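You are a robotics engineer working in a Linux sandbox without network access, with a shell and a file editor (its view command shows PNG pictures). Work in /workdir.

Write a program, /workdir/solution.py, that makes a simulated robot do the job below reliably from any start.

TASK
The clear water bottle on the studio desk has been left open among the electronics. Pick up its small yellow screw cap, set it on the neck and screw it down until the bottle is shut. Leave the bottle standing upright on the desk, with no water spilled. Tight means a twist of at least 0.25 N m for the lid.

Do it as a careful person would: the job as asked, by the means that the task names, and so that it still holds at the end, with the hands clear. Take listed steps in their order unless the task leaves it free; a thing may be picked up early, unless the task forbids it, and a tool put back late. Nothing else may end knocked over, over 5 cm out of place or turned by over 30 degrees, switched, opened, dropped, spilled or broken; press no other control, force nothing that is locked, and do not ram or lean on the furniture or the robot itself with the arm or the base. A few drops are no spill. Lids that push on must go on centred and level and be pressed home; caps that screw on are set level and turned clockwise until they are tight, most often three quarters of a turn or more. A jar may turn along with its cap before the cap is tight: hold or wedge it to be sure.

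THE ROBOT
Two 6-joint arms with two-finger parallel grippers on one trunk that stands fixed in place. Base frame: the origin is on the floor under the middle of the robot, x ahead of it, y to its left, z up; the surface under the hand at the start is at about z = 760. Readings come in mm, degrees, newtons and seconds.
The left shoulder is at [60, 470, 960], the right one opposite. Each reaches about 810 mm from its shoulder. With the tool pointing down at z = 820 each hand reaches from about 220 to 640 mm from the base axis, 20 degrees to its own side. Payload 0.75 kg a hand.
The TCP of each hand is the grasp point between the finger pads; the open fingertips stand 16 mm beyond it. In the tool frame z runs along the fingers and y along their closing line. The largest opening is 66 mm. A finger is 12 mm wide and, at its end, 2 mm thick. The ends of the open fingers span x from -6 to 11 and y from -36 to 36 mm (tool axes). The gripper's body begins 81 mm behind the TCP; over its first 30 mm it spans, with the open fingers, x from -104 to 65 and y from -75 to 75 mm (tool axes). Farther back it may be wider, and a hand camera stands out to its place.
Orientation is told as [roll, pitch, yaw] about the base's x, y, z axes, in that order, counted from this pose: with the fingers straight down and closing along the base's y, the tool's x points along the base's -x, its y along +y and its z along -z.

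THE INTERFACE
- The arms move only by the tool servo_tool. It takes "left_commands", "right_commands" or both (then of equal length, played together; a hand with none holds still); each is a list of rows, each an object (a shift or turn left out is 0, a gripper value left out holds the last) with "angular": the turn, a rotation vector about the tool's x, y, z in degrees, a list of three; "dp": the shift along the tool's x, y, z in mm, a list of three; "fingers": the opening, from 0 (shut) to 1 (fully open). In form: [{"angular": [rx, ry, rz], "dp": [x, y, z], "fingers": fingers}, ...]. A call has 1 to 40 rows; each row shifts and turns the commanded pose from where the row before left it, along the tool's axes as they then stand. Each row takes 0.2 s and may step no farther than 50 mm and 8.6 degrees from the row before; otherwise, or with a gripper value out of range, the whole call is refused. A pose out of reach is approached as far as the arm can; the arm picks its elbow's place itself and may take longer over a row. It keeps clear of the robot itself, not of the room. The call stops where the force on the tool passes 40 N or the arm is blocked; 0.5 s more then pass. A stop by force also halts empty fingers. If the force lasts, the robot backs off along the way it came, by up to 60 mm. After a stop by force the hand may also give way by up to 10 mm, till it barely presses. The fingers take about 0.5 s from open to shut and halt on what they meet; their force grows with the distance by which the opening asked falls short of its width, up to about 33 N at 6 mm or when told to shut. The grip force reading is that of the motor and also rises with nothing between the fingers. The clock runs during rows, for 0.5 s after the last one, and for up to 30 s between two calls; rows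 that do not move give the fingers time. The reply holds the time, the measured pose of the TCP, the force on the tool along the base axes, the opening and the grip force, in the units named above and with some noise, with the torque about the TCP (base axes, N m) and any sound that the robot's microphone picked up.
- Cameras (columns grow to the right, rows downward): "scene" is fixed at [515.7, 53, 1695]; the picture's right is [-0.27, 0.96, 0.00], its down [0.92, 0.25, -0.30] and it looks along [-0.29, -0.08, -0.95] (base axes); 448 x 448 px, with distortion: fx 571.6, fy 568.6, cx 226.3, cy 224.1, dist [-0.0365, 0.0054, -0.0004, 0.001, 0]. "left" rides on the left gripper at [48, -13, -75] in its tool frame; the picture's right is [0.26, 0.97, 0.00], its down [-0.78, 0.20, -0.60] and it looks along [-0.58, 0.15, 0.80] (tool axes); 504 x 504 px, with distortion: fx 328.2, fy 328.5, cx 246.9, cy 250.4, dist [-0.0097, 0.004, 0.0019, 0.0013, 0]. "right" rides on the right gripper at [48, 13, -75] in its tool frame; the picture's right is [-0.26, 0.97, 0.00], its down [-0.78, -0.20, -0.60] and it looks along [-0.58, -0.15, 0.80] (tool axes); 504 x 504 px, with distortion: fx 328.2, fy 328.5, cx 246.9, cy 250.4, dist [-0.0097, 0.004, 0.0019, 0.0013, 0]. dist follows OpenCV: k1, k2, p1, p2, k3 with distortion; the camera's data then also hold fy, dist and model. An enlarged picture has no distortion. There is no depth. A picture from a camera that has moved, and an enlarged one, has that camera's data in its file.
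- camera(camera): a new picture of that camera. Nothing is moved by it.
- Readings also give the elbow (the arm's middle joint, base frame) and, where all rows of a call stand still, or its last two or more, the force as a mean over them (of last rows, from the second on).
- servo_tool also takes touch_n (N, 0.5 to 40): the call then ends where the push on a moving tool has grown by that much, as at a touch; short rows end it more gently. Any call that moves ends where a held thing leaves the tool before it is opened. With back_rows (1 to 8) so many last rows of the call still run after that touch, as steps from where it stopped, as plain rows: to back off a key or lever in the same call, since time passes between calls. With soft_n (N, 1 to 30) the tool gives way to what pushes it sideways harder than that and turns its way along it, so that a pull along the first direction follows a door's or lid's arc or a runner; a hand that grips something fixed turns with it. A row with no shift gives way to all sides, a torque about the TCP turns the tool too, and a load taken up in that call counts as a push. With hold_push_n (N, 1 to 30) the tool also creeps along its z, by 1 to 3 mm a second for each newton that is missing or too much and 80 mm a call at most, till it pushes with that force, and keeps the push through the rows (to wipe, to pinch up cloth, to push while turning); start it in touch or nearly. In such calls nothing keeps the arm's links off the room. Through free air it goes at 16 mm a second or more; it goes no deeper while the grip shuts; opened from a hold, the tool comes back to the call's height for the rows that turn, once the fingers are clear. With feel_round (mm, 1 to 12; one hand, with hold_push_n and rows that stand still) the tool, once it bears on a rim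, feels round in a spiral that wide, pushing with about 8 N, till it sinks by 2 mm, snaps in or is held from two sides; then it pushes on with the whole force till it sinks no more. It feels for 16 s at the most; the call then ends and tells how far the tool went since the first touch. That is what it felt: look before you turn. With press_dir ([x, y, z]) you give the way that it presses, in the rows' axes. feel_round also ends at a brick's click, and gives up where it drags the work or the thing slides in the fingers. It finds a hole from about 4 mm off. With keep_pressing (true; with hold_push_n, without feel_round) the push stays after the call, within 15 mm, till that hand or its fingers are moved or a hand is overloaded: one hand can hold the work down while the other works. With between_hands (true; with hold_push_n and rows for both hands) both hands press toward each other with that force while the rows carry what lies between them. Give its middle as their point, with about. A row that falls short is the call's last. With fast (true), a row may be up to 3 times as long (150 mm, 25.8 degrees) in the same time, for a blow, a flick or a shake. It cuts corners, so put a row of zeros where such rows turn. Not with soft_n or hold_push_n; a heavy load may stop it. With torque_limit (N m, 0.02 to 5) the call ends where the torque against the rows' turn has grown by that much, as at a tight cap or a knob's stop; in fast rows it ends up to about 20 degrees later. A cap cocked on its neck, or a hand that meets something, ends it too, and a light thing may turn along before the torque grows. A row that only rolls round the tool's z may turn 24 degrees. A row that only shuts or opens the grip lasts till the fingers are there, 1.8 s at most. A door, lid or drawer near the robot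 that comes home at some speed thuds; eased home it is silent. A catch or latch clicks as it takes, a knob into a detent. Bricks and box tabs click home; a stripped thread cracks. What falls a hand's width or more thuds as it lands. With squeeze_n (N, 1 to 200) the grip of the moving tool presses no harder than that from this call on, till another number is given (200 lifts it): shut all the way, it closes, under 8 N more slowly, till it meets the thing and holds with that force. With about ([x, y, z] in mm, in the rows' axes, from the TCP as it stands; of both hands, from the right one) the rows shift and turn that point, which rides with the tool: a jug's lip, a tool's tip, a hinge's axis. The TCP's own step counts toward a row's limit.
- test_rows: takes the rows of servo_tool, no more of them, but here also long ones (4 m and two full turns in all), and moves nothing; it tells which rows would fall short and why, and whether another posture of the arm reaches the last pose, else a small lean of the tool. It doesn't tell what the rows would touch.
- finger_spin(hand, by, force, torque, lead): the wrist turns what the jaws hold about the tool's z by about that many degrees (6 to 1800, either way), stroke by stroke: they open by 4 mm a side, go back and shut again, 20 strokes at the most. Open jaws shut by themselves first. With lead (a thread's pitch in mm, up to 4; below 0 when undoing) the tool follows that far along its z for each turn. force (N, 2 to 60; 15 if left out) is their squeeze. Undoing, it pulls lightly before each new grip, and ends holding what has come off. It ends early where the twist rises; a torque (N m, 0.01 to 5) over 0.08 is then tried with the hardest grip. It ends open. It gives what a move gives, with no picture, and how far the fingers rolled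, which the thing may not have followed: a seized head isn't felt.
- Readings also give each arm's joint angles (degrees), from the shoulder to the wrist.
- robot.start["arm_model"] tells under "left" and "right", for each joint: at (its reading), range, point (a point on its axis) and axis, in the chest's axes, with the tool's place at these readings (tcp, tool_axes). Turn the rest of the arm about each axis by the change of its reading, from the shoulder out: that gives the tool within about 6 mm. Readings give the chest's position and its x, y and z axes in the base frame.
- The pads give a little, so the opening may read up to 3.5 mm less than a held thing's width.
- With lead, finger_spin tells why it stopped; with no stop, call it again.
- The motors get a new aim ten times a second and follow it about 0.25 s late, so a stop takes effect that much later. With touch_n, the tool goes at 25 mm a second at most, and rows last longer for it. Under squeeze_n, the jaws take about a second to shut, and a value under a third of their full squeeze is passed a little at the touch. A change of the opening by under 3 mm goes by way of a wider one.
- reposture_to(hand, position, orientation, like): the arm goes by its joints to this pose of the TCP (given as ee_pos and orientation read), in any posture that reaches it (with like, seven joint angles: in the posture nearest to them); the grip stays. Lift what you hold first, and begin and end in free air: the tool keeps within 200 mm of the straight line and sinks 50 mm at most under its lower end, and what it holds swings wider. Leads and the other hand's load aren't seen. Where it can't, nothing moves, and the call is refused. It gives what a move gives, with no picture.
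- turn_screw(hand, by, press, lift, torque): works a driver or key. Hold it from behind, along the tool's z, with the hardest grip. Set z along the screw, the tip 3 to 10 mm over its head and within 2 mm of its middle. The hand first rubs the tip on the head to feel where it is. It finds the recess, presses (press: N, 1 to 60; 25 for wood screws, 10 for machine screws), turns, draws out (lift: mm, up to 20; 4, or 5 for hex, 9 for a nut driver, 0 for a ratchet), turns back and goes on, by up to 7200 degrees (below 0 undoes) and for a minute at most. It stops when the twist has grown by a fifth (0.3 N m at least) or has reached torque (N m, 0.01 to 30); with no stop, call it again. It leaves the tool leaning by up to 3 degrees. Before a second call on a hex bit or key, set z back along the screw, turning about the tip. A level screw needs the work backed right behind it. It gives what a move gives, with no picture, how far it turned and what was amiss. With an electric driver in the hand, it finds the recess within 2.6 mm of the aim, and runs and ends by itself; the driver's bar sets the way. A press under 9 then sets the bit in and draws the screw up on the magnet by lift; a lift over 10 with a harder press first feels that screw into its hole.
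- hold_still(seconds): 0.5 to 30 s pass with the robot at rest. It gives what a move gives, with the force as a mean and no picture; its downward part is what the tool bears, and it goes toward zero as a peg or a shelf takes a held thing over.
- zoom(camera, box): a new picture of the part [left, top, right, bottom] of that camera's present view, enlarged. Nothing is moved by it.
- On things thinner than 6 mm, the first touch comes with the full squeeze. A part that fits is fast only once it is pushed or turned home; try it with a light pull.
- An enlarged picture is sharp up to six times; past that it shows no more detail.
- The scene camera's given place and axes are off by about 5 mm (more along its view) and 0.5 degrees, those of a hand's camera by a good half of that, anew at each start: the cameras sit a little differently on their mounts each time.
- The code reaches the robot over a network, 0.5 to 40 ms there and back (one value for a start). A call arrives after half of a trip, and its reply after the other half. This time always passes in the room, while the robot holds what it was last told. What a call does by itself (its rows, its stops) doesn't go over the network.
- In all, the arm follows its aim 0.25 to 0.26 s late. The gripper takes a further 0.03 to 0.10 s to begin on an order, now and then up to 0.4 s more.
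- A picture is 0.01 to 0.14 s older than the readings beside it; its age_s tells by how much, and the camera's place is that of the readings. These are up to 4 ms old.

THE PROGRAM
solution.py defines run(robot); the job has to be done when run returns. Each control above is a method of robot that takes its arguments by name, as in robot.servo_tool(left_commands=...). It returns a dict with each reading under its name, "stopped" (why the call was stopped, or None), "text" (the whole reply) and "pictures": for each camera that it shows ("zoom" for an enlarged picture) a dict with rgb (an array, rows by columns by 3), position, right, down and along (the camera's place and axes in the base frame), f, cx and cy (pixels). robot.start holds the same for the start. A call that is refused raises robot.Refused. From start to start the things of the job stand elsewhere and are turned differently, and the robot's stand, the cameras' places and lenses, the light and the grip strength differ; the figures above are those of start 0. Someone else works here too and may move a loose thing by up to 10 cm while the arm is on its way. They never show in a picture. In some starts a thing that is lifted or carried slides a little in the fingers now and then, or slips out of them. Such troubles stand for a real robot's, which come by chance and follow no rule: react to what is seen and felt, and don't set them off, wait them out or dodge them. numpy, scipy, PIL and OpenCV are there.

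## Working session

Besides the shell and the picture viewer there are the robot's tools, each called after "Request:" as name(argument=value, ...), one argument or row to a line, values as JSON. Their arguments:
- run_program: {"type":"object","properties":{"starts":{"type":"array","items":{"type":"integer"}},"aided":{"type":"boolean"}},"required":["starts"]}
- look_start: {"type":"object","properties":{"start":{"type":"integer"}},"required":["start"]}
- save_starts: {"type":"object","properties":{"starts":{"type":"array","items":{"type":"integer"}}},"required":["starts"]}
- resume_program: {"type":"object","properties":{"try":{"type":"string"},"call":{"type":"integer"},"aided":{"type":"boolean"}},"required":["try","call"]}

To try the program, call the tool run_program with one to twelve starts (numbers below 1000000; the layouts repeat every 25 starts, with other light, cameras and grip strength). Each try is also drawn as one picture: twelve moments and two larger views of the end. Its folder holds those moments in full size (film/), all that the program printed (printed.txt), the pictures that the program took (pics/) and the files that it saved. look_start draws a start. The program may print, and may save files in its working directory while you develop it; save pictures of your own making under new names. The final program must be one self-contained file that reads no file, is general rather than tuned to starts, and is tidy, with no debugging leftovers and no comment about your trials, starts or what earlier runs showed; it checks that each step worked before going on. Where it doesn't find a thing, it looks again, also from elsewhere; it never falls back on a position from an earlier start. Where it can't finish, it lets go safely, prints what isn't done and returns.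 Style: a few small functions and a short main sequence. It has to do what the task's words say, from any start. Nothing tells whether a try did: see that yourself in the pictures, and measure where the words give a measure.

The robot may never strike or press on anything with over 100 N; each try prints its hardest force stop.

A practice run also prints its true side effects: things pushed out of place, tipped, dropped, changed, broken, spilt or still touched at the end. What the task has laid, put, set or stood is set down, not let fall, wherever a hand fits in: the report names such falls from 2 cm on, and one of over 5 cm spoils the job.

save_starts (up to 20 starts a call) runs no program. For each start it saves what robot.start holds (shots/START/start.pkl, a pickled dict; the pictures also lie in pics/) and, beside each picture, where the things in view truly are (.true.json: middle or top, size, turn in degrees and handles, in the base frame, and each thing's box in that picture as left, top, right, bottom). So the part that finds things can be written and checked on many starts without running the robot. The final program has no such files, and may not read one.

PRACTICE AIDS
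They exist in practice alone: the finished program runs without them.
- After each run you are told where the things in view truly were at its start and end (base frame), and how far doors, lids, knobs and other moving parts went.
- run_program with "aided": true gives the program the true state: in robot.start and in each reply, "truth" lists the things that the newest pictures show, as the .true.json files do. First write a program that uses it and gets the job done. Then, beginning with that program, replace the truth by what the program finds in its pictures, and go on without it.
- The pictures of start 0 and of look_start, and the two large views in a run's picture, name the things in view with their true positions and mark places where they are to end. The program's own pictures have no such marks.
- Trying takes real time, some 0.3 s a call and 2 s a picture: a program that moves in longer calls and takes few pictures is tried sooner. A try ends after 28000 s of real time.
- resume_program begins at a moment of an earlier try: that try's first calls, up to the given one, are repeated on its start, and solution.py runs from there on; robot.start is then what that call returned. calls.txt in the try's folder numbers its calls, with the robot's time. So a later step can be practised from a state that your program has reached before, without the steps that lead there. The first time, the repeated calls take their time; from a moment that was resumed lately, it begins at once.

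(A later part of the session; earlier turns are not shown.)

View /workdir/dev/slips_final.png

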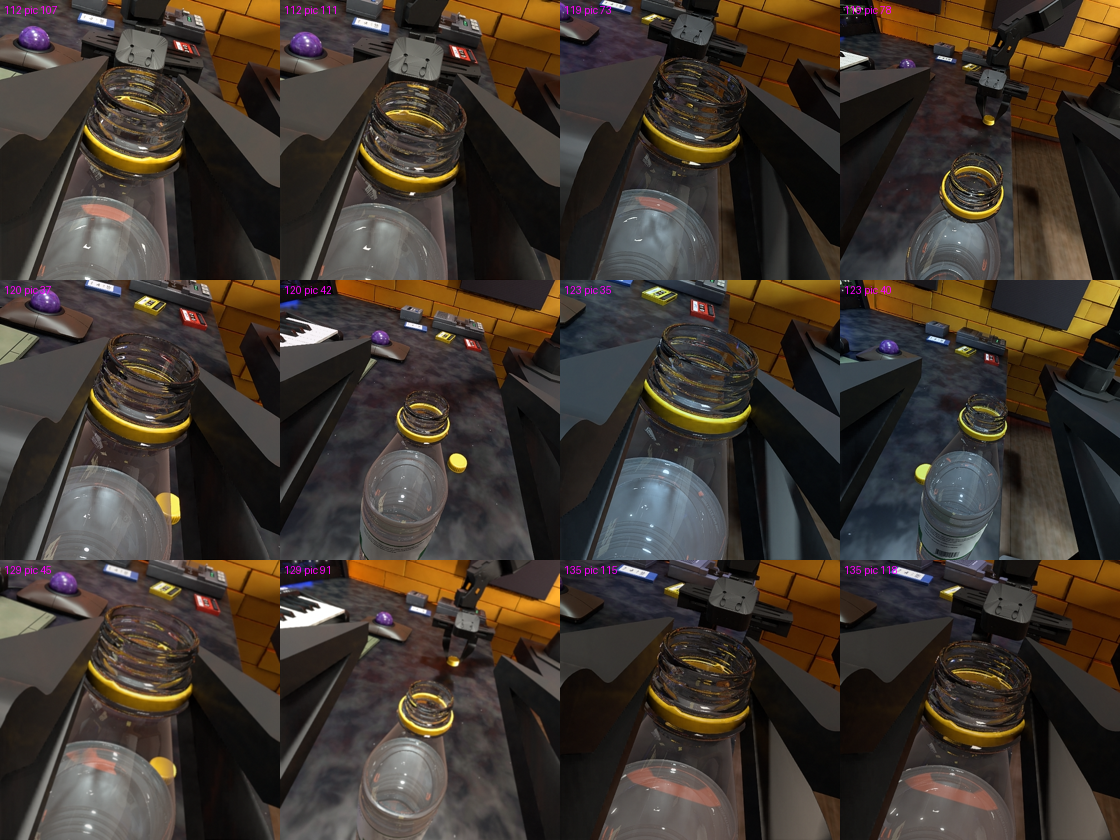

